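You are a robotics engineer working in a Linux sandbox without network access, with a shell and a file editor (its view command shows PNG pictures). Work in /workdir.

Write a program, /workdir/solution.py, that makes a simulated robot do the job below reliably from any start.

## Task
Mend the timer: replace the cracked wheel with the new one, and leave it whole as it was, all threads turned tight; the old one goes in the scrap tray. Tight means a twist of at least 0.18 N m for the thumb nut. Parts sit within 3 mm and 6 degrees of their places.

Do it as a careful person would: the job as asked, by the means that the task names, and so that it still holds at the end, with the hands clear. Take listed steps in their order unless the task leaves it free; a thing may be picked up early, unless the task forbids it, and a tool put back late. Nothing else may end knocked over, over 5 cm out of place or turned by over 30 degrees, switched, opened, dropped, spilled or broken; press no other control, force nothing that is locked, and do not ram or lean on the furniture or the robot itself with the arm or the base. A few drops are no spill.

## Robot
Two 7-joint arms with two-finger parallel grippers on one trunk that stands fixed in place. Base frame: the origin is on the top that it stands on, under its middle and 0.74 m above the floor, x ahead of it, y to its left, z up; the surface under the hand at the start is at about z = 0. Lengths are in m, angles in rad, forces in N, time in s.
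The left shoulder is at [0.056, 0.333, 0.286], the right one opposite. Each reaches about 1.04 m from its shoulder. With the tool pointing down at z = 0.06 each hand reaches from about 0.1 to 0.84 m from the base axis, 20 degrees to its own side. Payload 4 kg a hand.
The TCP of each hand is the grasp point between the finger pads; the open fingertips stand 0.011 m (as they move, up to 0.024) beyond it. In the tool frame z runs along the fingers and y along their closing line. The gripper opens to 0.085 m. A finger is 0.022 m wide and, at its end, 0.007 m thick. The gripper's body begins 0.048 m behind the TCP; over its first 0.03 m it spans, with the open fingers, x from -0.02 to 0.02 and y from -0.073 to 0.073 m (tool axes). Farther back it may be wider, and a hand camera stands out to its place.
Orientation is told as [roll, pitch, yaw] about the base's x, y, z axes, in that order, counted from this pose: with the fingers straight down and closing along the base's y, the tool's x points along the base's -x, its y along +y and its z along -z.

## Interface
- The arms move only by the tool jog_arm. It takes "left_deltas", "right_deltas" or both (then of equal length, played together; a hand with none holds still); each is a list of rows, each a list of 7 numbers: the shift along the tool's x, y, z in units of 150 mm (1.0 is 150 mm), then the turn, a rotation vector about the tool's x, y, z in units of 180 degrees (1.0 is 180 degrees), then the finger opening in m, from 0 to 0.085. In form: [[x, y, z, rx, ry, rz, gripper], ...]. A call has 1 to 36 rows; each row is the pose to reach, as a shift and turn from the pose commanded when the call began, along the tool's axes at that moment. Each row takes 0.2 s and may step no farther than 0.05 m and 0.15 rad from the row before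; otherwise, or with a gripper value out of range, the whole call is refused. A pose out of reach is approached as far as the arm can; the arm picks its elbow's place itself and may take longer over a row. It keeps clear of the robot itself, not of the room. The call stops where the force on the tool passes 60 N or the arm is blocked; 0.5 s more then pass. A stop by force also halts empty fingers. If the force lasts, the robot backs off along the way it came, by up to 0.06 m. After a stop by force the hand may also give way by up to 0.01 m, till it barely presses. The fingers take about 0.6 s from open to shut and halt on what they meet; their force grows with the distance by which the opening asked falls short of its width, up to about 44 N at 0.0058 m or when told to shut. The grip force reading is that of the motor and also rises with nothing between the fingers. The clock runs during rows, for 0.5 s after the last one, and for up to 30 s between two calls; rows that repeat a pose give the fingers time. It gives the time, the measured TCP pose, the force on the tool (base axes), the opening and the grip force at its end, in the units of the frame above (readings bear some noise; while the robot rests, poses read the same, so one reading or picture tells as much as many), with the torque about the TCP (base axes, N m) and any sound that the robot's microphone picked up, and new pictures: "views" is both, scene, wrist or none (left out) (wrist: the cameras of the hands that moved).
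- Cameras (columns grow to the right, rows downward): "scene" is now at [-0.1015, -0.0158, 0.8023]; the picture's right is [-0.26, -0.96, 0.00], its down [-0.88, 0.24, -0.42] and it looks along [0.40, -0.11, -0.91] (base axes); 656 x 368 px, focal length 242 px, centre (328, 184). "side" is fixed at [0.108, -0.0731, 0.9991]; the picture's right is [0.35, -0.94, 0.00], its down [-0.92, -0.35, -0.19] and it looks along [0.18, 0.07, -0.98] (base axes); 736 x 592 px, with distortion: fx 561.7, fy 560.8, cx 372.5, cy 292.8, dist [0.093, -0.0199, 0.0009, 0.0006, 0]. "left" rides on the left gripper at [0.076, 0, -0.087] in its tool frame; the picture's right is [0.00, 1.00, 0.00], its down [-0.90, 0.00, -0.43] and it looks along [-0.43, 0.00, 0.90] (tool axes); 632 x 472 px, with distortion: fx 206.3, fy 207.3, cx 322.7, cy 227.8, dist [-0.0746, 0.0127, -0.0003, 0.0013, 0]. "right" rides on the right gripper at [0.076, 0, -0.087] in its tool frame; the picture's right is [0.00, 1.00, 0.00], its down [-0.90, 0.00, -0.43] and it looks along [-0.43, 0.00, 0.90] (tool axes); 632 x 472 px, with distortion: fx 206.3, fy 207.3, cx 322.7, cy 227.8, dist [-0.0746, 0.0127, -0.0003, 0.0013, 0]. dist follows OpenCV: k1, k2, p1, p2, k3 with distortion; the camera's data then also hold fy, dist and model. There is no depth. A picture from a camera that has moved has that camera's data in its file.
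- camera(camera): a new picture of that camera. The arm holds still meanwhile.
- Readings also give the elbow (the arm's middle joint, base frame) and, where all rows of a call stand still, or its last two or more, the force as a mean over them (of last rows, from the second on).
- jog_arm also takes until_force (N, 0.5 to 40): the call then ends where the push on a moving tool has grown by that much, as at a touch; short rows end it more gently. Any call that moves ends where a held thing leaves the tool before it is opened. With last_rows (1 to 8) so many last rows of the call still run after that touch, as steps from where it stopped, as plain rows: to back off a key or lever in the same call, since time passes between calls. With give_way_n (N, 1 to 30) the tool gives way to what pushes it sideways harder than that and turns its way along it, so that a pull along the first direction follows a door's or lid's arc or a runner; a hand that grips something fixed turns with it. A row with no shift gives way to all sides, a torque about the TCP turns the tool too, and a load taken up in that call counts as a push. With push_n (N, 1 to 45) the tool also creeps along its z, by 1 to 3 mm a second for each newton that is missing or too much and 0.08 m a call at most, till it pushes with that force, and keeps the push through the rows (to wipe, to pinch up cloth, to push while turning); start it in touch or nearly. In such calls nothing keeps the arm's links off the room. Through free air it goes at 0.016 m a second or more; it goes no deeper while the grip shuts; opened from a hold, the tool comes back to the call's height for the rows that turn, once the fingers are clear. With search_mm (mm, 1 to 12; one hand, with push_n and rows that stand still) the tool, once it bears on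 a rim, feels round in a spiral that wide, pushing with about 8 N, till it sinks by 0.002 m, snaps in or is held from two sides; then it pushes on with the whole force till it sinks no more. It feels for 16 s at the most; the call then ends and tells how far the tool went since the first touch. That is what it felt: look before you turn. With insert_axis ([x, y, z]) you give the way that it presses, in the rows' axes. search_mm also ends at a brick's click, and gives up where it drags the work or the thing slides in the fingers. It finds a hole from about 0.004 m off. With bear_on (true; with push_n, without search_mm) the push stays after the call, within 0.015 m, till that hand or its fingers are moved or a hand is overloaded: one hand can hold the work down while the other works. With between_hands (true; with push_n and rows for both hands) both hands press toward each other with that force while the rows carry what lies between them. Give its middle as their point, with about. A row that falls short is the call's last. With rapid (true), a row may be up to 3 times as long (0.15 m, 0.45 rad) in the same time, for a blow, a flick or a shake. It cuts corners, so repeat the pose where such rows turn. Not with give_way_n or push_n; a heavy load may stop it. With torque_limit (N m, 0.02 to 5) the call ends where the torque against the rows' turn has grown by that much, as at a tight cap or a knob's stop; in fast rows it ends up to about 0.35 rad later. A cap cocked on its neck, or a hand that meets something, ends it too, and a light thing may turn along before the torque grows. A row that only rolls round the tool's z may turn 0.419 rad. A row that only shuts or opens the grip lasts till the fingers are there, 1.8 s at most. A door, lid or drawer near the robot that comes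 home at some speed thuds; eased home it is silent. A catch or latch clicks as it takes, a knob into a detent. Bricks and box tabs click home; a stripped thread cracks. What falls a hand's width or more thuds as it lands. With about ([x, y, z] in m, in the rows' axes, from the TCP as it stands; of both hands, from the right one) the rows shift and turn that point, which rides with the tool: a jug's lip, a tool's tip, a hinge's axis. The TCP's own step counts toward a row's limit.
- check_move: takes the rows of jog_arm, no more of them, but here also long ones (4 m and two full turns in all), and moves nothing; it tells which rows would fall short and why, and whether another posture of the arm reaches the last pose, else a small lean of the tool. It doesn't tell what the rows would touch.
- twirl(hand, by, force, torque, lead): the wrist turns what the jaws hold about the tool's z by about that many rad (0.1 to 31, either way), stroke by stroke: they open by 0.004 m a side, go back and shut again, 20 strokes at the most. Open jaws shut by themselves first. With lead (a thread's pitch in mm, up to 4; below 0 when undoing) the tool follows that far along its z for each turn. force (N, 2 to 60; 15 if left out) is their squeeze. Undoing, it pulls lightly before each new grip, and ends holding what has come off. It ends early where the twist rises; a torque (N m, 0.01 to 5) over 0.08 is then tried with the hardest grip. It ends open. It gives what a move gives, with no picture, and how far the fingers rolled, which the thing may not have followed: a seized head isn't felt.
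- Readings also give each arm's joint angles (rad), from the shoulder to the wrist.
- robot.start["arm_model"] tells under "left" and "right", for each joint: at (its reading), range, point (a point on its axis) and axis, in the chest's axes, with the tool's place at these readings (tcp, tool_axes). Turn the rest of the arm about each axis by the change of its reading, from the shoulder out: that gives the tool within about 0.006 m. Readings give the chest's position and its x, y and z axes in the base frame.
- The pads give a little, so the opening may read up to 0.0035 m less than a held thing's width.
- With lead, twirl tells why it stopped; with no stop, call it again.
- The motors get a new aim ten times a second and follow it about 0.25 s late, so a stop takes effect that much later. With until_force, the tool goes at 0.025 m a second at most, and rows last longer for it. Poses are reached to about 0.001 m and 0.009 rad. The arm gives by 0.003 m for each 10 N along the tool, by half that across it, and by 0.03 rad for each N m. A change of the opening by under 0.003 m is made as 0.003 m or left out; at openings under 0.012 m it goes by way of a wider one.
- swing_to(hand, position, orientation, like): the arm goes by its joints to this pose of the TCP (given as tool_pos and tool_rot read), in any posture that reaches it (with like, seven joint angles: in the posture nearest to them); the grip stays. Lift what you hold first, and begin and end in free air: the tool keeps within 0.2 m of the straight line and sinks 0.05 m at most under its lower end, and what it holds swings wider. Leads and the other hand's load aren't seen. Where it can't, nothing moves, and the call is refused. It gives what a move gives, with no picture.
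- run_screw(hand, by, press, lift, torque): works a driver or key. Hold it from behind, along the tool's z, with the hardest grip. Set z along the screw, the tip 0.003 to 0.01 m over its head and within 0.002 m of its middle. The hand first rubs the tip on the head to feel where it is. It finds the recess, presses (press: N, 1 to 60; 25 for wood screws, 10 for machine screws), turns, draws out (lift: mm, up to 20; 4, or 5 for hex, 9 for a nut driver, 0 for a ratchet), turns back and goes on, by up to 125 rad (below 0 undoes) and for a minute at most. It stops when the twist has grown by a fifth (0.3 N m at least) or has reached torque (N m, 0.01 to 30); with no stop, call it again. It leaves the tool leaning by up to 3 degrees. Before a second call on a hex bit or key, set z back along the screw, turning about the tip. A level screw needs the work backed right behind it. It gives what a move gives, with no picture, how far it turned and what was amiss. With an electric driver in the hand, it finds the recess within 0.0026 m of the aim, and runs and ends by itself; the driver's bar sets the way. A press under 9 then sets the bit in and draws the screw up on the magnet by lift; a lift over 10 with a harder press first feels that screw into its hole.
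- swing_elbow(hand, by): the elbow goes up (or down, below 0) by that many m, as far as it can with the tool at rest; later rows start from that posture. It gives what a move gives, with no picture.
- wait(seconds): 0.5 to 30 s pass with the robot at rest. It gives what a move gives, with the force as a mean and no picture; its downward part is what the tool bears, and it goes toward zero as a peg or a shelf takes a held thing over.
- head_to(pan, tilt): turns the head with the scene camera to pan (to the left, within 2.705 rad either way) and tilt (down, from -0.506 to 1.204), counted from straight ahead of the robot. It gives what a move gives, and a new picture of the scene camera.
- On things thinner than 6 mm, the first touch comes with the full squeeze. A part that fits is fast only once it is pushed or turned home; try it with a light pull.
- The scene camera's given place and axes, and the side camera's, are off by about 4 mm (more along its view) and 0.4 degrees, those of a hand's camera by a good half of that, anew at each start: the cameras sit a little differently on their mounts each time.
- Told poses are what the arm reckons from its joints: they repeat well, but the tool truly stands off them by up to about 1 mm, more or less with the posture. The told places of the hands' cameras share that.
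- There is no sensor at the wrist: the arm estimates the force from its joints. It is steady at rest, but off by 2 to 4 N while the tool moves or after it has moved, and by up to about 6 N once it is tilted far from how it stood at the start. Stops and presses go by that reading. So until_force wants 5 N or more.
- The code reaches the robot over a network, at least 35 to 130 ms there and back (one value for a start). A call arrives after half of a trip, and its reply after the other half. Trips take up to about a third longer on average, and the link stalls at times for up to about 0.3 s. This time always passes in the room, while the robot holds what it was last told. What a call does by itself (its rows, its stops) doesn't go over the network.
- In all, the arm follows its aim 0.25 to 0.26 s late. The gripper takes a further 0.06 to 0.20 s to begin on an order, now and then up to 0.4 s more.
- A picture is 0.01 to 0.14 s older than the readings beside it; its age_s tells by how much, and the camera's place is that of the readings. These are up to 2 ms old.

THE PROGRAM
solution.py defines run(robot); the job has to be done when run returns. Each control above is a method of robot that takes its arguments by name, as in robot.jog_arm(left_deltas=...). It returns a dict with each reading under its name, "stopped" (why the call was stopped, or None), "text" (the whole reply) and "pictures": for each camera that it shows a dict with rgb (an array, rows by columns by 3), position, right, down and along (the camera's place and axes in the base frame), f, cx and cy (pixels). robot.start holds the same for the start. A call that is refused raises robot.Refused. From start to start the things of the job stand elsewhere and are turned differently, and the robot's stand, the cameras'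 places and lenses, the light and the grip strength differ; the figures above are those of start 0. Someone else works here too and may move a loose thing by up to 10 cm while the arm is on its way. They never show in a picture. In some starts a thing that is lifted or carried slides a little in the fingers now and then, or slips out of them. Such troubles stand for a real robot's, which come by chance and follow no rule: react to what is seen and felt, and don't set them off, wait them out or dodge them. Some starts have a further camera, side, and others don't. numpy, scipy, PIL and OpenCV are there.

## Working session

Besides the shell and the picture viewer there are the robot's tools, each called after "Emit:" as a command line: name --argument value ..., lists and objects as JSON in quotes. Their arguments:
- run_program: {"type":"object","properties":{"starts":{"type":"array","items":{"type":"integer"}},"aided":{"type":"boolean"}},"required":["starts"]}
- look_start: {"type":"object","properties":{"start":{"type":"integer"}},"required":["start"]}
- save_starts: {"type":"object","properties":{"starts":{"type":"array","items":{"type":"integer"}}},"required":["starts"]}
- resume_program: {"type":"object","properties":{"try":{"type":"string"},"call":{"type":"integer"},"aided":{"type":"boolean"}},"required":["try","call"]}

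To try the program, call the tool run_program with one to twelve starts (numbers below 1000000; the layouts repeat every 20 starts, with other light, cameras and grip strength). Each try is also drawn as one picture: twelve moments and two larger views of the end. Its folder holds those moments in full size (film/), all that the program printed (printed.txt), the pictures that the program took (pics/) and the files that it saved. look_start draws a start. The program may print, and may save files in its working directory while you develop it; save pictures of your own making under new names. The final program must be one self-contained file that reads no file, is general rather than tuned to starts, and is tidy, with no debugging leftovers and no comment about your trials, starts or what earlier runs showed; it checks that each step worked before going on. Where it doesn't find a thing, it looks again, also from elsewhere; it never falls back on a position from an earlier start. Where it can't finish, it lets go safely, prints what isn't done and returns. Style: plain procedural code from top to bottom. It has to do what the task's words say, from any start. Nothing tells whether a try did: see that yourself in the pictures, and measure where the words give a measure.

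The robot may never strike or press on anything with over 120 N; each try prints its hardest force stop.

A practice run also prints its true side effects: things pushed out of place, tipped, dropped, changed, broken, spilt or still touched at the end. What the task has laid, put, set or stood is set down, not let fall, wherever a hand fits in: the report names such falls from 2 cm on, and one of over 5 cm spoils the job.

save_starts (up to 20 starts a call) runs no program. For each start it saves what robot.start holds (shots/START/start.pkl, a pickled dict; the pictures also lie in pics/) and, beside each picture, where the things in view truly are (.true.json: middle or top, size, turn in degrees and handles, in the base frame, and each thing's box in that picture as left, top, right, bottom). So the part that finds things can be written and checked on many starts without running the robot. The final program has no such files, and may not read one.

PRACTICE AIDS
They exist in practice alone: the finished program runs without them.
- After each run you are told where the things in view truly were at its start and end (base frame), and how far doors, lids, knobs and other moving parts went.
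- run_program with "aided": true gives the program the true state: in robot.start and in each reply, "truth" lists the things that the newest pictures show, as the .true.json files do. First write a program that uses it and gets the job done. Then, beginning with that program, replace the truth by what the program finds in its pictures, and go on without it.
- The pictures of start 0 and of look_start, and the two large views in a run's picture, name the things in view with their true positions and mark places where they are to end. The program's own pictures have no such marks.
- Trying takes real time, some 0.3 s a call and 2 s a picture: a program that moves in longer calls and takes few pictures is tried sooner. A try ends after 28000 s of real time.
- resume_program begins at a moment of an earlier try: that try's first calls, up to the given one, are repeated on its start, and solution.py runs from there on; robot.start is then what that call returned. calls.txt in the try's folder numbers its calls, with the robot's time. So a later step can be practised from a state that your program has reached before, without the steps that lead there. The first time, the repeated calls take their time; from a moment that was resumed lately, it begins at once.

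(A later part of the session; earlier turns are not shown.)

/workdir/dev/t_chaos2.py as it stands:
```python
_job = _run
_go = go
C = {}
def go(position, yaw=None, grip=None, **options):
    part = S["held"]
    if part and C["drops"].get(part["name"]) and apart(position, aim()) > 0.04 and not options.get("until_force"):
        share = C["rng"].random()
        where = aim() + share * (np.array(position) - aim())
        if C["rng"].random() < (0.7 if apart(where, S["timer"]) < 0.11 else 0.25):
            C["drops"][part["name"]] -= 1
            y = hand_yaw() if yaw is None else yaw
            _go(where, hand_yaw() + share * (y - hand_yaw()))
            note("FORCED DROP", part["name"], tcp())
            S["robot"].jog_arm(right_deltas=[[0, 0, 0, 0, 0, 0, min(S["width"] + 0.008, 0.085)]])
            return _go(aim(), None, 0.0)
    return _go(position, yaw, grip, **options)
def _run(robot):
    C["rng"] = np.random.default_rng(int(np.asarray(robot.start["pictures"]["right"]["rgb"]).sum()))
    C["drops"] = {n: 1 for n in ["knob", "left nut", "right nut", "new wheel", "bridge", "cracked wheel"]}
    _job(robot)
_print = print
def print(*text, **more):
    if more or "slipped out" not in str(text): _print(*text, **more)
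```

```bash
cd /workdir && for s in 76 77; do echo "== $s"; python - <<EOF
L=open('runs/034_start$s/log.txt').read().split('\n')
last=None;prev=None
for i,l in enumerate(L):
    if 'tipping spot' in l or '=====' in l or '!!!!!' in l or 'LIES' in l: print(l[:120])
    if l.startswith('#') and 'camera' not in l: prev,last=last,l
    if 'TRUE leaflet' in l: print('   P',(prev or '')[:170]);print('   L',last[:230]);print(l)
EOF
done
```

```text
== 76
   P 
   L #1 jog_ l2 t1.5 [0.3738, 0.353, 0.3499] [0.0, -0.002, 0.002] F[1.6, 1.4, -1.1] Mz -0.04 w 0.0853 q[ 1.9 -0.7  1.7  2.3] 
        TRUE leaflet ([0.447, 0.069, 0.133], -105.0, 0)
    ===== knob off
    ===== nut off
    ===== flip new wheel
    LIES new wheel upside down [ 0.2552 -0.0873  0.    ]
    tipping spot 0.12846820428967476 [ 0.38 -0.32  0.  ] -90
    LIES new wheel on edge [ 0.3935 -0.3062  0.    ]
    tipping spot 0.4123410312458873 [ 0.4  -0.27  0.  ] -80
   P #160 jog_ r7 t325.6 [0.3997, -0.2698, 0.1099] [-0.002, 0.0, -1.393] F[-0.5, 0.7, 0.4] Mz -0.02 w 0.064 q[-0.3  0.5  2.1  1.1] 
   L #161 jog_ r11 t328.3 [0.38, -0.1196, 0.3193] [-0.002, 0.002, -0.002] F[-0.1, -0.4, -0.2] Mz -0.04 w 0.0848 q[-0.3  0.4  1.6  2.2] 
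        TRUE leaflet ([0.448, 0.077, 0.133], -105.0, 0)
    LIES new wheel upside down [ 0.3997 -0.2785  0.    ]
    tipping spot 0.37194259092211723 [ 0.26 -0.08  0.  ] -40
   P #194 jog_ r11 t388.3 [0.2601, -0.0792, 0.1407] [-0.014, 0.956, -0.709] F[0.1, 1.4, -0.4] Mz 0.22 w 0.0508 q[-0.4  1.1  2.   1.9] 
   L #195 jog_ r22 t393.6 [0.2598, -0.0801, 0.035] [0.0, 0.948, -0.695] F[0.3, 0.9, -0.2] Mz 0.32 w 0.0508 q[-0.4  1.3  2.   2. ] until_force STOP stopped in row 22 (right hand): the force on the tool change
        TRUE leaflet ([0.454, 0.076, 0.133], -104.0, 0)
   P #196 jog_ r3 t395.0 [0.2593, -0.0803, 0.0344] [-0.007, 0.955, -0.707] F[0.8, 1.7, -0.1] Mz 0.35 w 0.0508 q[-0.4  1.3  2.   2. ] until_force STOP stopped in row 3 (right h
   L #197 jog_ r1 t396.2 [0.2596, -0.0803, 0.0345] [-0.002, 0.965, -0.701] F[-0.4, 1.3, 0.8] Mz 0.25 w 0.0636 q[-0.4  1.3  2.   2. ] 
        TRUE leaflet ([0.456, 0.076, 0.133], -103.0, 0)
    LIES new wheel on edge [ 0.2471 -0.0714  0.    ]
    tipping spot 0.029212404042482376 [ 0.39 -0.32  0.  ] -90
    LIES new wheel flat [ 0.3893 -0.3403  0.    ]
    ===== flip knob
    LIES knob upside down [ 0.29   -0.1896  0.    ]
    tipping spot 0.01303099561482668 [ 0.43 -0.32  0.  ] -90
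    LIES knob on edge [ 0.4276 -0.3075  0.    ]
    tipping spot 0.02763720229268074 [ 0.39 -0.32  0.  ] -90
    !!!!! the knob slipped out of the fingers
    ===== flip knob
   P #307 jog_ r14 t607.9 [0.3805, -0.1193, 0.3203] [0.0, -0.006, -0.003] F[-0.5, -0.8, 0.4] Mz 0.04 w 0.0853 q[-0.1  0.3  1.6  2.3] 
   L #309 jog_ r9 t610.4 [0.4102, -0.2206, 0.1102] [0.005, 0.0, -0.394] F[-2.9, 0.8, 0.7] Mz 0.02 w 0.0853 q[-0.1  0.5  2.   2.1] 
        TRUE leaflet ([0.469, 0.071, 0.133], -100.0, 0)
   P #309 jog_ r9 t610.4 [0.4102, -0.2206, 0.1102] [0.005, 0.0, -0.394] F[-2.9, 0.8, 0.7] Mz 0.02 w 0.0853 q[-0.1  0.5  2.   2.1] 
   L #311 jog_ r12 t613.5 [0.4102, -0.2196, 0.1106] [-0.002, 0.005, -1.969] F[-0.9, -0.1, -0.2] Mz 0.17 w 0.0853 q[0.2 0.4 2.1 0.8] 
        TRUE leaflet ([0.471, 0.071, 0.133], -99.0, 0)
   P #311 jog_ r12 t613.5 [0.4102, -0.2196, 0.1106] [-0.002, 0.005, -1.969] F[-0.9, -0.1, -0.2] Mz 0.17 w 0.0853 q[0.2 0.4 2.1 0.8] 
   L #312 jog_ r13 t616.6 [0.4101, -0.2204, 0.1101] [-0.005, 0.0, 2.751] F[-0.5, 0.1, -0.3] Mz -0.02 w 0.0853 q[ 0.5  0.4  2.1 -0.5] 
        TRUE leaflet ([0.473, 0.071, 0.133], -99.0, 0)
    LIES knob upside down [ 0.4272 -0.1788  0.    ]
   P #314 jog_ r13 t620.2 [0.4053, -0.2509, 0.1099] [0.004, 0.002, -1.88] F[-0.1, 1.1, 0.2] Mz 0.08 w 0.0853 q[0.1 0.4 2.1 1. ] 
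   L #316 jog_ r10 t623.0 [0.4277, -0.1789, 0.1203] [-0.001, -0.002, 3.091] F[-2.1, -1.7, 0.9] Mz 0.08 w 0.0504 q[ 0.5  0.5  2.  -0.3] 
        TRUE leaflet ([0.482, 0.083, 0.133], -97.0, 0)
   P #316 jog_ r10 t623.0 [0.4277, -0.1789, 0.1203] [-0.001, -0.002, 3.091] F[-2.1, -1.7, 0.9] Mz 0.08 w 0.0504 q[ 0.5  0.5  2.  -0.3] 
   L #317 jog_ r18 t627.2 [0.4278, -0.1786, 0.0323] [0.0, -0.002, 3.094] F[0.0, -0.8, 0.5] Mz 0.02 w 0.0504 q[ 0.5  0.6  2.  -0.2] until_force
        TRUE leaflet ([0.488, 0.094, 0.133], -96.0, 0)
    tipping spot 0.007130199111998081 [ 0.42 -0.32  0.  ] -90
    LIES knob on edge [ 0.4193 -0.3077  0.    ]
    tipping spot 0.03326200321316719 [ 0.39 -0.31  0.  ] -90
    LIES knob flat [ 0.3912 -0.3104  0.    ]
    ===== flip right nut
    LIES right nut upside down [ 0.3386 -0.2696  0.    ]
    tipping spot 0.0 [ 0.38 -0.32  0.  ] -90
    LIES right nut on edge [ 0.3795 -0.3023  0.    ]
    tipping spot 0.03242480009794235 [ 0.44 -0.31  0.  ] -90
    LIES right nut flat [ 0.4362 -0.3066  0.    ]
    ===== nut on
    LIES right nut flat [ 0.2997 -0.2006  0.    ]
    tipping spot 0.0 [ 0.38 -0.32  0.  ] -90
    !!!!! the right nut slipped out of the fingers
    ===== nut on
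    LIES right nut flat [ 0.3783 -0.3165  0.    ]
    tipping spot 0.025243405252695084 [ 0.44 -0.32  0.  ] -90
    !!!!! the right nut takes no hold on the thread, as when it is upside down
    ===== nut on
    LIES right nut on edge [ 0.4345 -0.3002  0.    ]
    tipping spot 0.02806200459599495 [ 0.39 -0.3   0.  ] -90
    LIES right nut flat [ 0.3846 -0.3006  0.    ]
== 77
   P 
   L #1 jog_ l2 t1.0 [0.3593, 0.2268, 0.3503] [0.002, -0.005, 0.0] F[0.5, 3.1, 2.3] Mz -0.01 w 0.0852 q[-0.8  0.5  1.7  2.2] 
        TRUE leaflet ([0.608, 0.028, 0.133], -74.0, 0)
    ===== knob off
    ===== nut off
    ===== flip new wheel
    LIES new wheel upside down [ 0.3567 -0.1031  0.    ]
    tipping spot 0.021606195718050003 [ 0.44 -0.08  0.  ] -70
    LIES new wheel on edge [ 0.4223 -0.0703  0.    ]
    tipping spot 0.03321239724755287 [ 0.43 -0.3   0.  ] -90
    LIES new wheel upside down [ 0.4262 -0.3094  0.    ]
    tipping spot 0.0 [ 0.44 -0.08  0.  ] -70
    LIES new wheel on edge [ 0.4301 -0.0692  0.    ]
    tipping spot 0.03399999439716339 [ 0.43 -0.3   0.  ] -90
    LIES new wheel flat [ 0.4306 -0.3074  0.    ]
    !!!!! the new wheel slipped out of the fingers
    ===== flip new wheel
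    LIES new wheel flat [ 0.4303 -0.3064  0.    ]
    ===== flip knob
    LIES knob upside down [0.4305 0.0802 0.    ]
    tipping spot 0.011606194078922272 [ 0.43 -0.1   0.  ] -60
    LIES knob on edge [ 0.4264 -0.0918  0.    ]
    tipping spot 0.014999997802078724 [ 0.44 -0.11  0.  ] -60
    LIES knob upside down [ 0.44   -0.1119  0.    ]
    tipping spot 0.03399999439716339 [ 0.43 -0.3   0.  ] -90
    LIES knob on edge [ 0.4313 -0.2876  0.    ]
    tipping spot 0.014999997802078724 [ 0.44 -0.11  0.  ] -60
    LIES knob flat [ 0.4425 -0.1183  0.    ]
    ===== flip right nut
    LIES right nut upside down [ 0.2604 -0.0697  0.    ]
    tipping spot 0.014999997802078724 [ 0.44 -0.11  0.  ] -60
    !!!!! the right nut slipped out of the fingers
    ===== flip right nut
    LIES right nut on edge [ 0.551  -0.1557  0.    ]
   P #439 jog_ r14 t880.9 [0.5514, -0.1554, 0.1201] [0.0, 0.0, -1.571] F[-1.0, -1.0, -0.3] Mz 0.09 w 0.042 q[0.6 0.7 1.5 1.5] 
   L #440 jog_ r18 t884.6 [0.551, -0.1562, 0.0558] [0.0, -0.002, -1.574] F[-3.9, 0.2, 0.0] Mz 0.04 w 0.042 q[0.6 0.8 1.6 1.5] until_force STOP stopped in row 15 (right hand): the force on the tool change
        TRUE leaflet ([0.611, 0.03, 0.133], -73.0, 0)
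   P #440 jog_ r18 t884.6 [0.551, -0.1562, 0.0558] [0.0, -0.002, -1.574] F[-3.9, 0.2, 0.0] Mz 0.04 w 0.042 q[0.6 0.8 1.6 1.5] until_force STOP stopped in row 15 (right hand): 
   L #441 jog_ r16 t886.7 [0.5507, -0.1558, 0.05] [0.0, -0.002, -1.574] F[-1.4, -0.9, -0.2] Mz 0.06 w 0.042 q[0.6 0.8 1.6 1.5] until_force STOP stopped in row 7 (right hand): the force on the tool changed
        TRUE leaflet ([0.613, 0.031, 0.133], -73.0, 0)
   P #441 jog_ r16 t886.7 [0.5507, -0.1558, 0.05] [0.0, -0.002, -1.574] F[-1.4, -0.9, -0.2] Mz 0.06 w 0.042 q[0.6 0.8 1.6 1.5] until_force STOP stopped in row 7 (right hand): 
   L #442 jog_ r12 t888.7 [0.5508, -0.1552, 0.044] [0.002, 0.0, -1.566] F[-3.2, -0.1, -0.1] Mz -0.01 w 0.042 q[0.6 0.8 1.6 1.6] until_force STOP stopped in row 7 (right hand): the force on the tool changed
        TRUE leaflet ([0.614, 0.032, 0.133], -73.0, 0)
   P #442 jog_ r12 t888.7 [0.5508, -0.1552, 0.044] [0.002, 0.0, -1.566] F[-3.2, -0.1, -0.1] Mz -0.01 w 0.042 q[0.6 0.8 1.6 1.6] until_force STOP stopped in row 7 (right hand):
   L #443 jog_ r8 t890.6 [0.5505, -0.1552, 0.039] [0.002, 0.0, -1.566] F[-2.1, -1.0, 0.5] Mz 0.08 w 0.042 q[0.6 0.8 1.6 1.6] until_force STOP stopped in row 6 (right hand): the force on the tool changed
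        TRUE leaflet ([0.616, 0.033, 0.133], -72.0, 0)
   P #443 jog_ r8 t890.6 [0.5505, -0.1552, 0.039] [0.002, 0.0, -1.566] F[-2.1, -1.0, 0.5] Mz 0.08 w 0.042 q[0.6 0.8 1.6 1.6] until_force STOP stopped in row 6 (right hand): th
   L #444 jog_ r5 t892.2 [0.5515, -0.1566, 0.0342] [-0.003, 0.0, -1.576] F[-3.0, -1.5, 3.0] Mz -0.04 w 0.042 q[0.6 0.8 1.6 1.6] until_force
        TRUE leaflet ([0.618, 0.034, 0.133], -72.0, 0)
   P #444 jog_ r5 t892.2 [0.5515, -0.1566, 0.0342] [-0.003, 0.0, -1.576] F[-3.0, -1.5, 3.0] Mz -0.04 w 0.042 q[0.6 0.8 1.6 1.6] until_force
   L #445 jog_ r4 t893.6 [0.5515, -0.1566, 0.0253] [-0.005, 0.0, -1.576] F[-3.0, -0.6, 4.2] Mz 0.0 w 0.042 q[0.6 0.9 1.6 1.6] until_force
        TRUE leaflet ([0.62, 0.037, 0.133], -71.0, 0)
    tipping spot 0.014999997802078724 [ 0.44 -0.11  0.  ] -60
    LIES right nut awkwardly [ 0.4353 -0.1102  0.    ]
    LIES right nut flat [ 0.2911 -0.059   0.    ]
    !!!!! the right nut slipped out of the fingers
    ===== flip right nut
    LIES right nut flat [ 0.2899 -0.0598  0.    ]
    ===== nut on
    LIES right nut flat [ 0.2905 -0.06    0.    ]
    tipping spot 0.014999997802078724 [ 0.44 -0.11  0.  ] -60
    !!!!! the right nut takes no hold on the thread, as when it is upside down
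    ===== nut on
    LIES right nut on edge [ 0.4302 -0.095   0.    ]
    tipping spot 0.014999997802078724 [ 0.44 -0.11  0.  ] -60
    LIES right nut flat [ 0.44   -0.1071  0.    ]
```

```bash
cd /workdir && cp dev/main.py dev/main_v8.py && dev/build dev/t_chaos2.py
```

```text
1571 solution.py
```

Emit:
run_program --starts '[62,74,76]' --aided true

```text
start 62: the program ran to its end; ended at 1722 s after 888 calls; force stops 0; side effects: none; picture: runs/035_start62/film.png
truly, at the start (base frame, m): timer bridge middle [0.29, 0.1, 0.05], turned -90.0 degrees; new wheel middle [0.275, -0.1, 0.007], turned -89.0 degrees; timer gear middle [0.29, 0.053, 0.037], turned -90.0 degrees; thumb nut middle [0.29, 0.18, 0.061], turned -90.0 degrees; thumb nut middle [0.29, 0.02, 0.061], turned -90.0 degrees; winding knob middle [0.29, 0.1, 0.066], turned -90.0 degrees; cracked wheel middle [0.29, 0.1, 0.037], turned -90.0 degrees; meter scrap top [0.32, -0.23, 0.004], turned -90.0 degrees; leaflet middle [0.552, 0.04, 0.133], turned -102.0 degrees; scrap tray middle [0.32, -0.23, 0.015], turned -90.0 degrees; token timer chassis middle [0.29, 0.1, 0.034], turned -90.0 degrees
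truly, at the end (base frame, m): timer bridge middle [0.288, 0.099, 0.05], turned -90.0 degrees; new wheel middle [0.289, 0.099, 0.037], turned 92.0 degrees; timer gear middle [0.289, 0.051, 0.037], turned -88.0 degrees; thumb nut middle [0.288, 0.178, 0.061], turned 4.0 degrees; thumb nut middle [0.29, 0.018, 0.061], turned 0.0 degrees; winding knob middle [0.289, 0.098, 0.066], turned 45.0 degrees; cracked wheel middle [0.32, -0.232, 0.011], turned 120.0 degrees; meter scrap top [0.319, -0.232, 0.004], turned -91.0 degrees; leaflet middle [0.552, 0.04, 0.133], turned -102.0 degrees; scrap tray middle [0.319, -0.232, 0.015], turned -91.0 degrees; token timer chassis middle [0.289, 0.098, 0.034], turned -90.0 degrees; repairs book middle [0.65, 0.62, 0.007], turned -10.0 degrees
fit the new wheel: the right arm was stopped: stopped in row 1 (right hand): the held thing left the tool; the commanded pose is now the measured one
fit the new wheel: the fingers did not close on the new wheel
screw the left nut on: the left nut takes no hold on the thread, as when it is upside down
The timer is mended.

start 74: the program ran to its end; ended at 1473 s after 771 calls; force stops 0; side effects: none; picture: runs/035_start74/film.png
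truly, at the start (base frame, m): timer bridge middle [0.29, 0.1, 0.05], turned -90.0 degrees; new wheel middle [0.327, -0.085, 0.007], turned 128.0 degrees; timer gear middle [0.29, 0.053, 0.037], turned -90.0 degrees; thumb nut middle [0.29, 0.18, 0.061], turned -90.0 degrees; thumb nut middle [0.29, 0.02, 0.061], turned -90.0 degrees; winding knob middle [0.29, 0.1, 0.066], turned -90.0 degrees; cracked wheel middle [0.29, 0.1, 0.037], turned -90.0 degrees; meter scrap top [0.32, -0.23, 0.004], turned -90.0 degrees; leaflet middle [0.533, 0.026, 0.133], turned -91.0 degrees; scrap tray middle [0.32, -0.23, 0.015], turned -90.0 degrees; token timer chassis middle [0.29, 0.1, 0.034], turned -90.0 degrees
truly, at the end (base frame, m): timer bridge middle [0.288, 0.099, 0.05], turned -91.0 degrees; new wheel middle [0.288, 0.099, 0.037], turned 91.0 degrees; timer gear middle [0.288, 0.052, 0.037], turned -91.0 degrees; thumb nut middle [0.29, 0.179, 0.061], turned -11.0 degrees; thumb nut middle [0.288, 0.019, 0.061], turned 93.0 degrees; winding knob middle [0.289, 0.099, 0.066], turned -36.0 degrees; cracked wheel middle [0.319, -0.227, 0.011], turned -2.0 degrees; meter scrap top [0.321, -0.227, 0.004], turned -90.0 degrees; leaflet middle [0.533, 0.026, 0.133], turned -91.0 degrees; scrap tray middle [0.321, -0.227, 0.015], turned -90.0 degrees; token timer chassis middle [0.289, 0.099, 0.034], turned -91.0 degrees; repairs book middle [0.65, 0.62, 0.007], turned -10.0 degrees
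take the knob off: the knob is not where it was seen
screw the right nut on: the right nut takes no hold on the thread, as when it is upside down
The timer is mended.

start 76: the program ran to its end; ended at 2239 s after 1032 calls; force stops 1, the hardest at 60 N; side effects: none; picture: runs/035_start76/film.png
truly, at the start (base frame, m): timer bridge middle [0.19, 0.1, 0.05], turned -90.0 degrees; ratchet gear middle [0.19, 0.145, 0.037], turned -90.0 degrees; new wheel middle [0.257, -0.088, 0.007], turned 93.0 degrees; timer gear middle [0.19, 0.053, 0.037], turned -90.0 degrees; thumb nut middle [0.19, 0.18, 0.061], turned -90.0 degrees; thumb nut middle [0.19, 0.02, 0.061], turned -90.0 degrees; winding knob middle [0.19, 0.1, 0.066], turned -90.0 degrees; cracked wheel middle [0.19, 0.1, 0.037], turned -90.0 degrees; meter scrap top [0.13, -0.142, 0.004], turned -149.0 degrees; leaflet middle [0.447, 0.069, 0.133], turned -105.0 degrees; token timer chassis middle [0.19, 0.1, 0.034], turned -90.0 degrees; scrap tray middle [0.13, -0.142, 0.015], turned -149.0 degrees; repairs book middle [0.55, 0.62, 0.007], turned -10.0 degrees
truly, at the end (base frame, m): timer bridge middle [0.189, 0.105, 0.05], turned -88.0 degrees; ratchet gear middle [0.187, 0.148, 0.037], turned -91.0 degrees; new wheel middle [0.188, 0.104, 0.037], turned -85.0 degrees; timer gear middle [0.19, 0.057, 0.037], turned -88.0 degrees; thumb nut middle [0.186, 0.184, 0.061], turned 20.0 degrees; thumb nut middle [0.192, 0.024, 0.061], turned 173.0 degrees; winding knob middle [0.189, 0.104, 0.066], turned 151.0 degrees; cracked wheel middle [0.132, -0.147, 0.011], turned 33.0 degrees; meter scrap top [0.135, -0.143, 0.004], turned -148.0 degrees; leaflet middle [0.453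, 0.072, 0.133], turned -104.0 degrees; repairs book middle [0.55, 0.62, 0.007], turned -10.0 degrees; scrap tray middle [0.135, -0.143, 0.015], turned -148.0 degrees; porch mug middle [0.55, -0.45, 0.048], turned 50.0 degrees
fit the new wheel: the right arm was stopped: stopped in row 1 (right hand): the force on the tool passed its limit at 60 N (the readings are from after the stop); the commanded pose is now the measured one
fit the bridge: the fingers did not close on the bridge
fit the bridge: the fingers did not close on the bridge
screw the left nut on: the left nut takes no hold on the thread, as when it is upside down
The timer is mended.
```

```bash
cd /workdir && grep -n -B22 -A6 "passed its limit" runs/035_start76/log.txt | head -60 | cut -c1-210; echo ==========; grep -n -B14 -A3 "!!!!! the right arm was stopped" runs/035_start62/log.txt | cut -c1-230; for s in 62 74 76; do grep -c FORCED runs/035_start$s/log.txt; grep "LIES bridge" runs/035_start$s/log.txt; done
```

```text
888-#462 camera
889-#463 jog_ r12 t897.0 [0.3296, 0.1808, 0.3188] [-0.002, -0.001, 0.0] F[-1.7, -1.4, -0.1] Mz 0.12 w 0.0853 q[0.8 0.8 0.8 1.8] 
890-#464 camera
891-#465 jog_ r7 t899.1 [0.2499, 0.0503, 0.3192] [0.0, -0.001, 0.0] F[-1.5, -0.4, 0.5] Mz 0.05 w 0.0853 q[0.5 0.4 1.5 1.7] 
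892-#466 camera
893-#467 jog_ r9 t901.6 [0.2373, 0.0789, 0.109] [-0.002, -0.001, 0.0] F[-1.7, -0.3, 0.8] Mz 0.06 w 0.0853 q[0.7 0.7 1.8 1.4] 
894-#468 camera
895-#469 jog_ r12 t904.6 [0.2372, 0.0794, 0.1091] [-0.004, -0.003, -1.571] F[0.6, -0.8, 0.2] Mz 0.04 w 0.0853 q[0.9 0.6 1.8 0.2] 
896-#470 jog_ r13 t907.8 [0.2375, 0.0791, 0.1092] [0.002, 0.002, -3.14] F[-0.7, -0.7, -0.2] Mz 0.07 w 0.0853 q[ 1.2  0.6  1.8 -1.1] 
897-#471 camera
898-    rough [0.2351 0.084  0.0355] [(0, array([0.056, 0.05 ])), (173, array([0.0563, 0.0514]))]
899-    ring [0.2324 0.0831 0.0495] r 25.56 of 25.6 misfit 0.43
900-    ring [0.2378 0.0828 0.0495] r 25.49 of 25.6 misfit 0.51
901-    LIES new wheel awkwardly [0.2351 0.084  0.0355]
902-    best grip [   0.146 -105.       0.       0.   ]
903-#472 jog_ r10 t910.5 [0.2348, 0.0845, 0.1189] [0.002, 0.002, -1.834] F[-1.6, -1.9, -0.1] Mz -0.02 w 0.068 q[ 1.   0.6  1.8 -0.1] 
904-#473 jog_ r11 t913.4 [0.2362, 0.084, 0.0733] [0.002, 0.002, -1.834] F[1.1, 0.1, -0.6] Mz -0.01 w 0.068 q[ 1.   0.7  1.8 -0.1] until_force STOP stopped in row 11 (right hand): the force on the tool change
905-#474 jog_ r6 t915.1 [0.2351, 0.0839, 0.0669] [0.0, -0.004, -1.834] F[1.5, -2.4, 2.4] Mz 0.0 w 0.068 q[ 1.   0.7  1.8 -0.1] until_force
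906-#475 jog_ r5 t916.8 [0.237, 0.0836, 0.0604] [0.003, -0.005, -1.836] F[3.0, -0.9, 0.8] Mz 0.02 w 0.0676 q[ 1.   0.7  1.8 -0.1] until_force STOP stopped in row 5 (right hand): the force on the tool changed
907-#476 jog_ r3 t918.0 [0.2356, 0.0845, 0.0601] [-0.002, 0.005, -1.833] F[3.6, -0.9, 4.6] Mz 0.15 w 0.068 q[ 1.   0.7  1.8 -0.1] until_force
908-#477 jog_ r1 t919.6 [0.2313, 0.085, 0.0613] [-0.011, 0.001, -1.831] F[0.1, -1.2, 4.7] Mz 0.03 w 0.044 q[ 1.   0.7  1.8 -0.1]  STOP stopped in row 1 (right hand): the force on the tool passed 
909-        TRUE new wheel ([0.223, 0.089, 0.033], 172.0, 0)
910:    !!!!! the right arm was stopped: stopped in row 1 (right hand): the force on the tool passed its limit at 60 N (the readings are from after the stop); the commanded pose is now the measured one
911-#478 jog_ r5 t921.1 [0.2314, 0.0846, 0.108] [0.002, 0.003, -1.829] F[0.0, 1.3, -0.1] Mz 0.05 w 0.044 q[ 1.   0.6  1.8 -0.1] 
912-        TRUE token timer chassis ([0.189, 0.1, 0.034], -91.0, 0)
913-#479 jog_ r8 t923.3 [0.2304, 0.0848, 0.3287] [0.005, 0.0, -1.829] F[-1.9, -1.3, -0.8] Mz -0.01 w 0.044 q[0.9 0.4 1.4 0. ] 
914-#480 jog_ r14 t926.7 [0.4194, -0.1495, 0.3293] [0.002, -0.004, 0.002] F[-1.3, 1.3, 0.3] Mz 0.0 w 0.0853 q[0.1 0.3 1.5 2.5] 
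915-#481 swin r0 t927.6 [0.4203, -0.1498, 0.3293] [-0.002, -0.005, -0.002] F[-1.4, 0.5, 0.3] Mz -0.04 w 0.0853 q[0.1 0.3 1.5 2.6] hand position orientation like
916-    ===== fit the new wheel
==========
809-#447 jog_ r13 t851.9 [0.325, 0.0767, 0.1108] [-0.005, 0.002, 3.136] F[1.1, 1.1, -0.2] Mz -0.06 w 0.0846 q[ 1.1  0.6  1.7 -0.9] 
810-#448 camera
811-    rough [0.3248 0.0814 0.0352] [(135, array([0.0543, 0.0529])), (0, array([0.056, 0.052]))]
812-    ring [0.3219 0.0814 0.0492] r 25.35 of 25.6 misfit 0.51
813-    ring [0.3281 0.0798 0.0492] r 25.59 of 25.6 misfit 0.45
814-    LIES new wheel awkwardly [0.3248 0.0814 0.0352]
815-    best grip [   0.169 -150.       0.       0.001]
816-#449 jog_ r4 t853.6 [0.326, 0.0808, 0.1212] [-0.004, 0.003, -2.621] F[1.5, 0.6, 0.0] Mz -0.17 w 0.0679 q[ 1.   0.6  1.6 -0.5] 
817-#450 jog_ r11 t856.3 [0.3253, 0.0811, 0.0654] [-0.003, 0.002, -2.625] F[2.0, 0.4, 0.8] Mz 0.06 w 0.0679 q[ 1.   0.7  1.7 -0.5] until_force
818-#451 jog_ r4 t857.7 [0.3252, 0.0812, 0.0575] [-0.003, 0.004, -2.625] F[2.0, 1.6, 0.2] Mz 0.06 w 0.0679 q[ 1.   0.7  1.7 -0.5] until_force
819-#452 jog_ r1 t858.9 [0.327, 0.0825, 0.0635] [-0.009, 0.012, -2.625] F[2.8, -0.3, 10.2] Mz -0.05 w 0.0421 q[ 1.   0.7  1.7 -0.5] 
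820-        TRUE new wheel ([0.324, 0.086, 0.04], -1.0, 15)
821-#453 jog_ r1 t860.4 [0.3296, 0.0823, 0.064] [-0.006, 0.007, -2.625] F[1.4, 1.6, 0.1] Mz -0.04 w 0.0 q[ 1.   0.7  1.7 -0.5]  STOP stopped in row 1 (right hand): the held thing left the tool;
822-        TRUE new wheel ([0.324, 0.099, 0.033], -5.0, 0)
823:    !!!!! the right arm was stopped: stopped in row 1 (right hand): the held thing left the tool; the commanded pose is now the measured one
824-#454 jog_ r1 t861.6 [0.3297, 0.0826, 0.0643] [0.003, 0.003, -2.627] F[1.8, 2.1, 0.3] Mz -0.01 w 0.0121 q[ 1.   0.7  1.7 -0.5] 
825-        TRUE new wheel ([0.324, 0.101, 0.033], -5.0, 0)
826-#455 jog_ r4 t863.0 [0.3293, 0.0818, 0.11] [0.003, 0.003, -2.625] F[1.8, 1.5, 0.0] Mz -0.07 w 0.0121 q[ 1.   0.6  1.6 -0.5] 
6
    LIES bridge awkwardly [0.2411 0.0977 0.0263]
    LIES bridge flat [0.1593 0.0694 0.    ]
    LIES bridge flat [0.4201 0.1386 0.    ]
5
    LIES bridge awkwardly [0.246  0.0989 0.0359]
    LIES bridge flat [0.1596 0.12   0.    ]
    LIES bridge flat [0.1694 0.1601 0.    ]
6
    LIES bridge flat [0.3098 0.1702 0.    ]
    LIES bridge awkwardly [0.2383 0.1201 0.0374]
    LIES bridge awkwardly [0.2369 0.1202 0.039 ]
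    LIES bridge awkwardly [0.2392 0.1256 0.0355]
    LIES bridge flat [0.2992 0.2541 0.    ]
    LIES bridge flat [0.2994 0.2542 0.    ]
```

```bash
cd /workdir && dev/build final && awk 'length>110' solution.py; grep -n "note(\|#D\|truth\|open(" solution.py; python -m pyflakes solution.py 2>/dev/null; cp solution.py dev/final_v4.py; diff dev/final_v3.py solution.py
```

```text
1493 solution.py
154c154
<     if reply["stopped"] and not guards:
---
>     if reply["stopped"] and (not guards or "arm was blocked" in reply["stopped"]):
263c263
<                  blue=(abs(hue - 212) < 20) & (sat > 0.27) & (value > 60),
---
>                  blue=(abs(hue - 212) < 20) & (sat > 0.27) & (value > np.where(sat > 0.55, 28, 60)),
439c439,442
<     """Look down on the table from over first, then from other places, and map its free top."""
---
>     """Look down on the table from over first, then from other places.
> 
>     Two maps are kept: where its top is seen to be free now, and where it has ever been seen.
>     """
446a450
>         S["seen"] = S["free"] | S.get("seen", 0)
600c604
<     over_bridge = over_chassis.copy()
---
>     over_bridge = over_chassis | S["seen"]
602a607
>     points[..., 1] = np.maximum(points[..., 1], 0.02 - AREA_HALF[1])
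609c614
< def headroom(points):
---
> def headroom(points, layer="free"):
611c616
<     taken = np.pad(1 - S["free"], ((0, 50), (0, 0)), "edge")
---
>     taken = np.pad(1 - S[layer], ((0, 50), (0, 0)), "edge")
614c619
<     return room(points, S["free"] | far[:len(S["free"])])
---
>     return room(points, S[layer] | far[:len(S[layer])])
617,618c622,623
< def open_spots():
<     """Places in easy reach whose way from the timer keeps off large things."""
---
> def open_spots(layer, margin):
>     """Places in easy reach whose way from the timer keeps off large things, and by how much."""
624,625c629,631
<     clear = headroom(ways).min(axis=0)
<     return spots[clear >= min(0.05, np.percentile(clear, 80))]
---
>     clear = headroom(ways, layer).min(axis=0)
>     wide = clear >= min(margin, np.percentile(clear, 80))
>     return spots[wide], clear[wide]
630c636
<     free, bridge, spots = S["free"].copy(), S["bridge"], open_spots()
---
>     free, bridge, spots = S["free"].copy(), S["bridge"], open_spots("free", 0.05)[0]
650c656,657
<     free, spots = mark_part(part, part["at"], 0, 1, S["free"].copy()), open_spots()
---
>     free = mark_part(part, part["at"], 0, 1, S["free"].copy())
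>     spots, way = open_spots("seen", 0.01)
659c666
<         cost = 5 * lack + np.maximum(0.08 - clear, 0) + 100 * unfit
---
>         cost = 5 * (lack + np.maximum(0.05 - way, 0)) + np.maximum(0.08 - clear, 0) + 100 * unfit
995c1002
<     go(aim(), grip=gap_for(bridge))
---
>     go(at_height(bridge["at"], CARRY), grip=gap_for(bridge))
```

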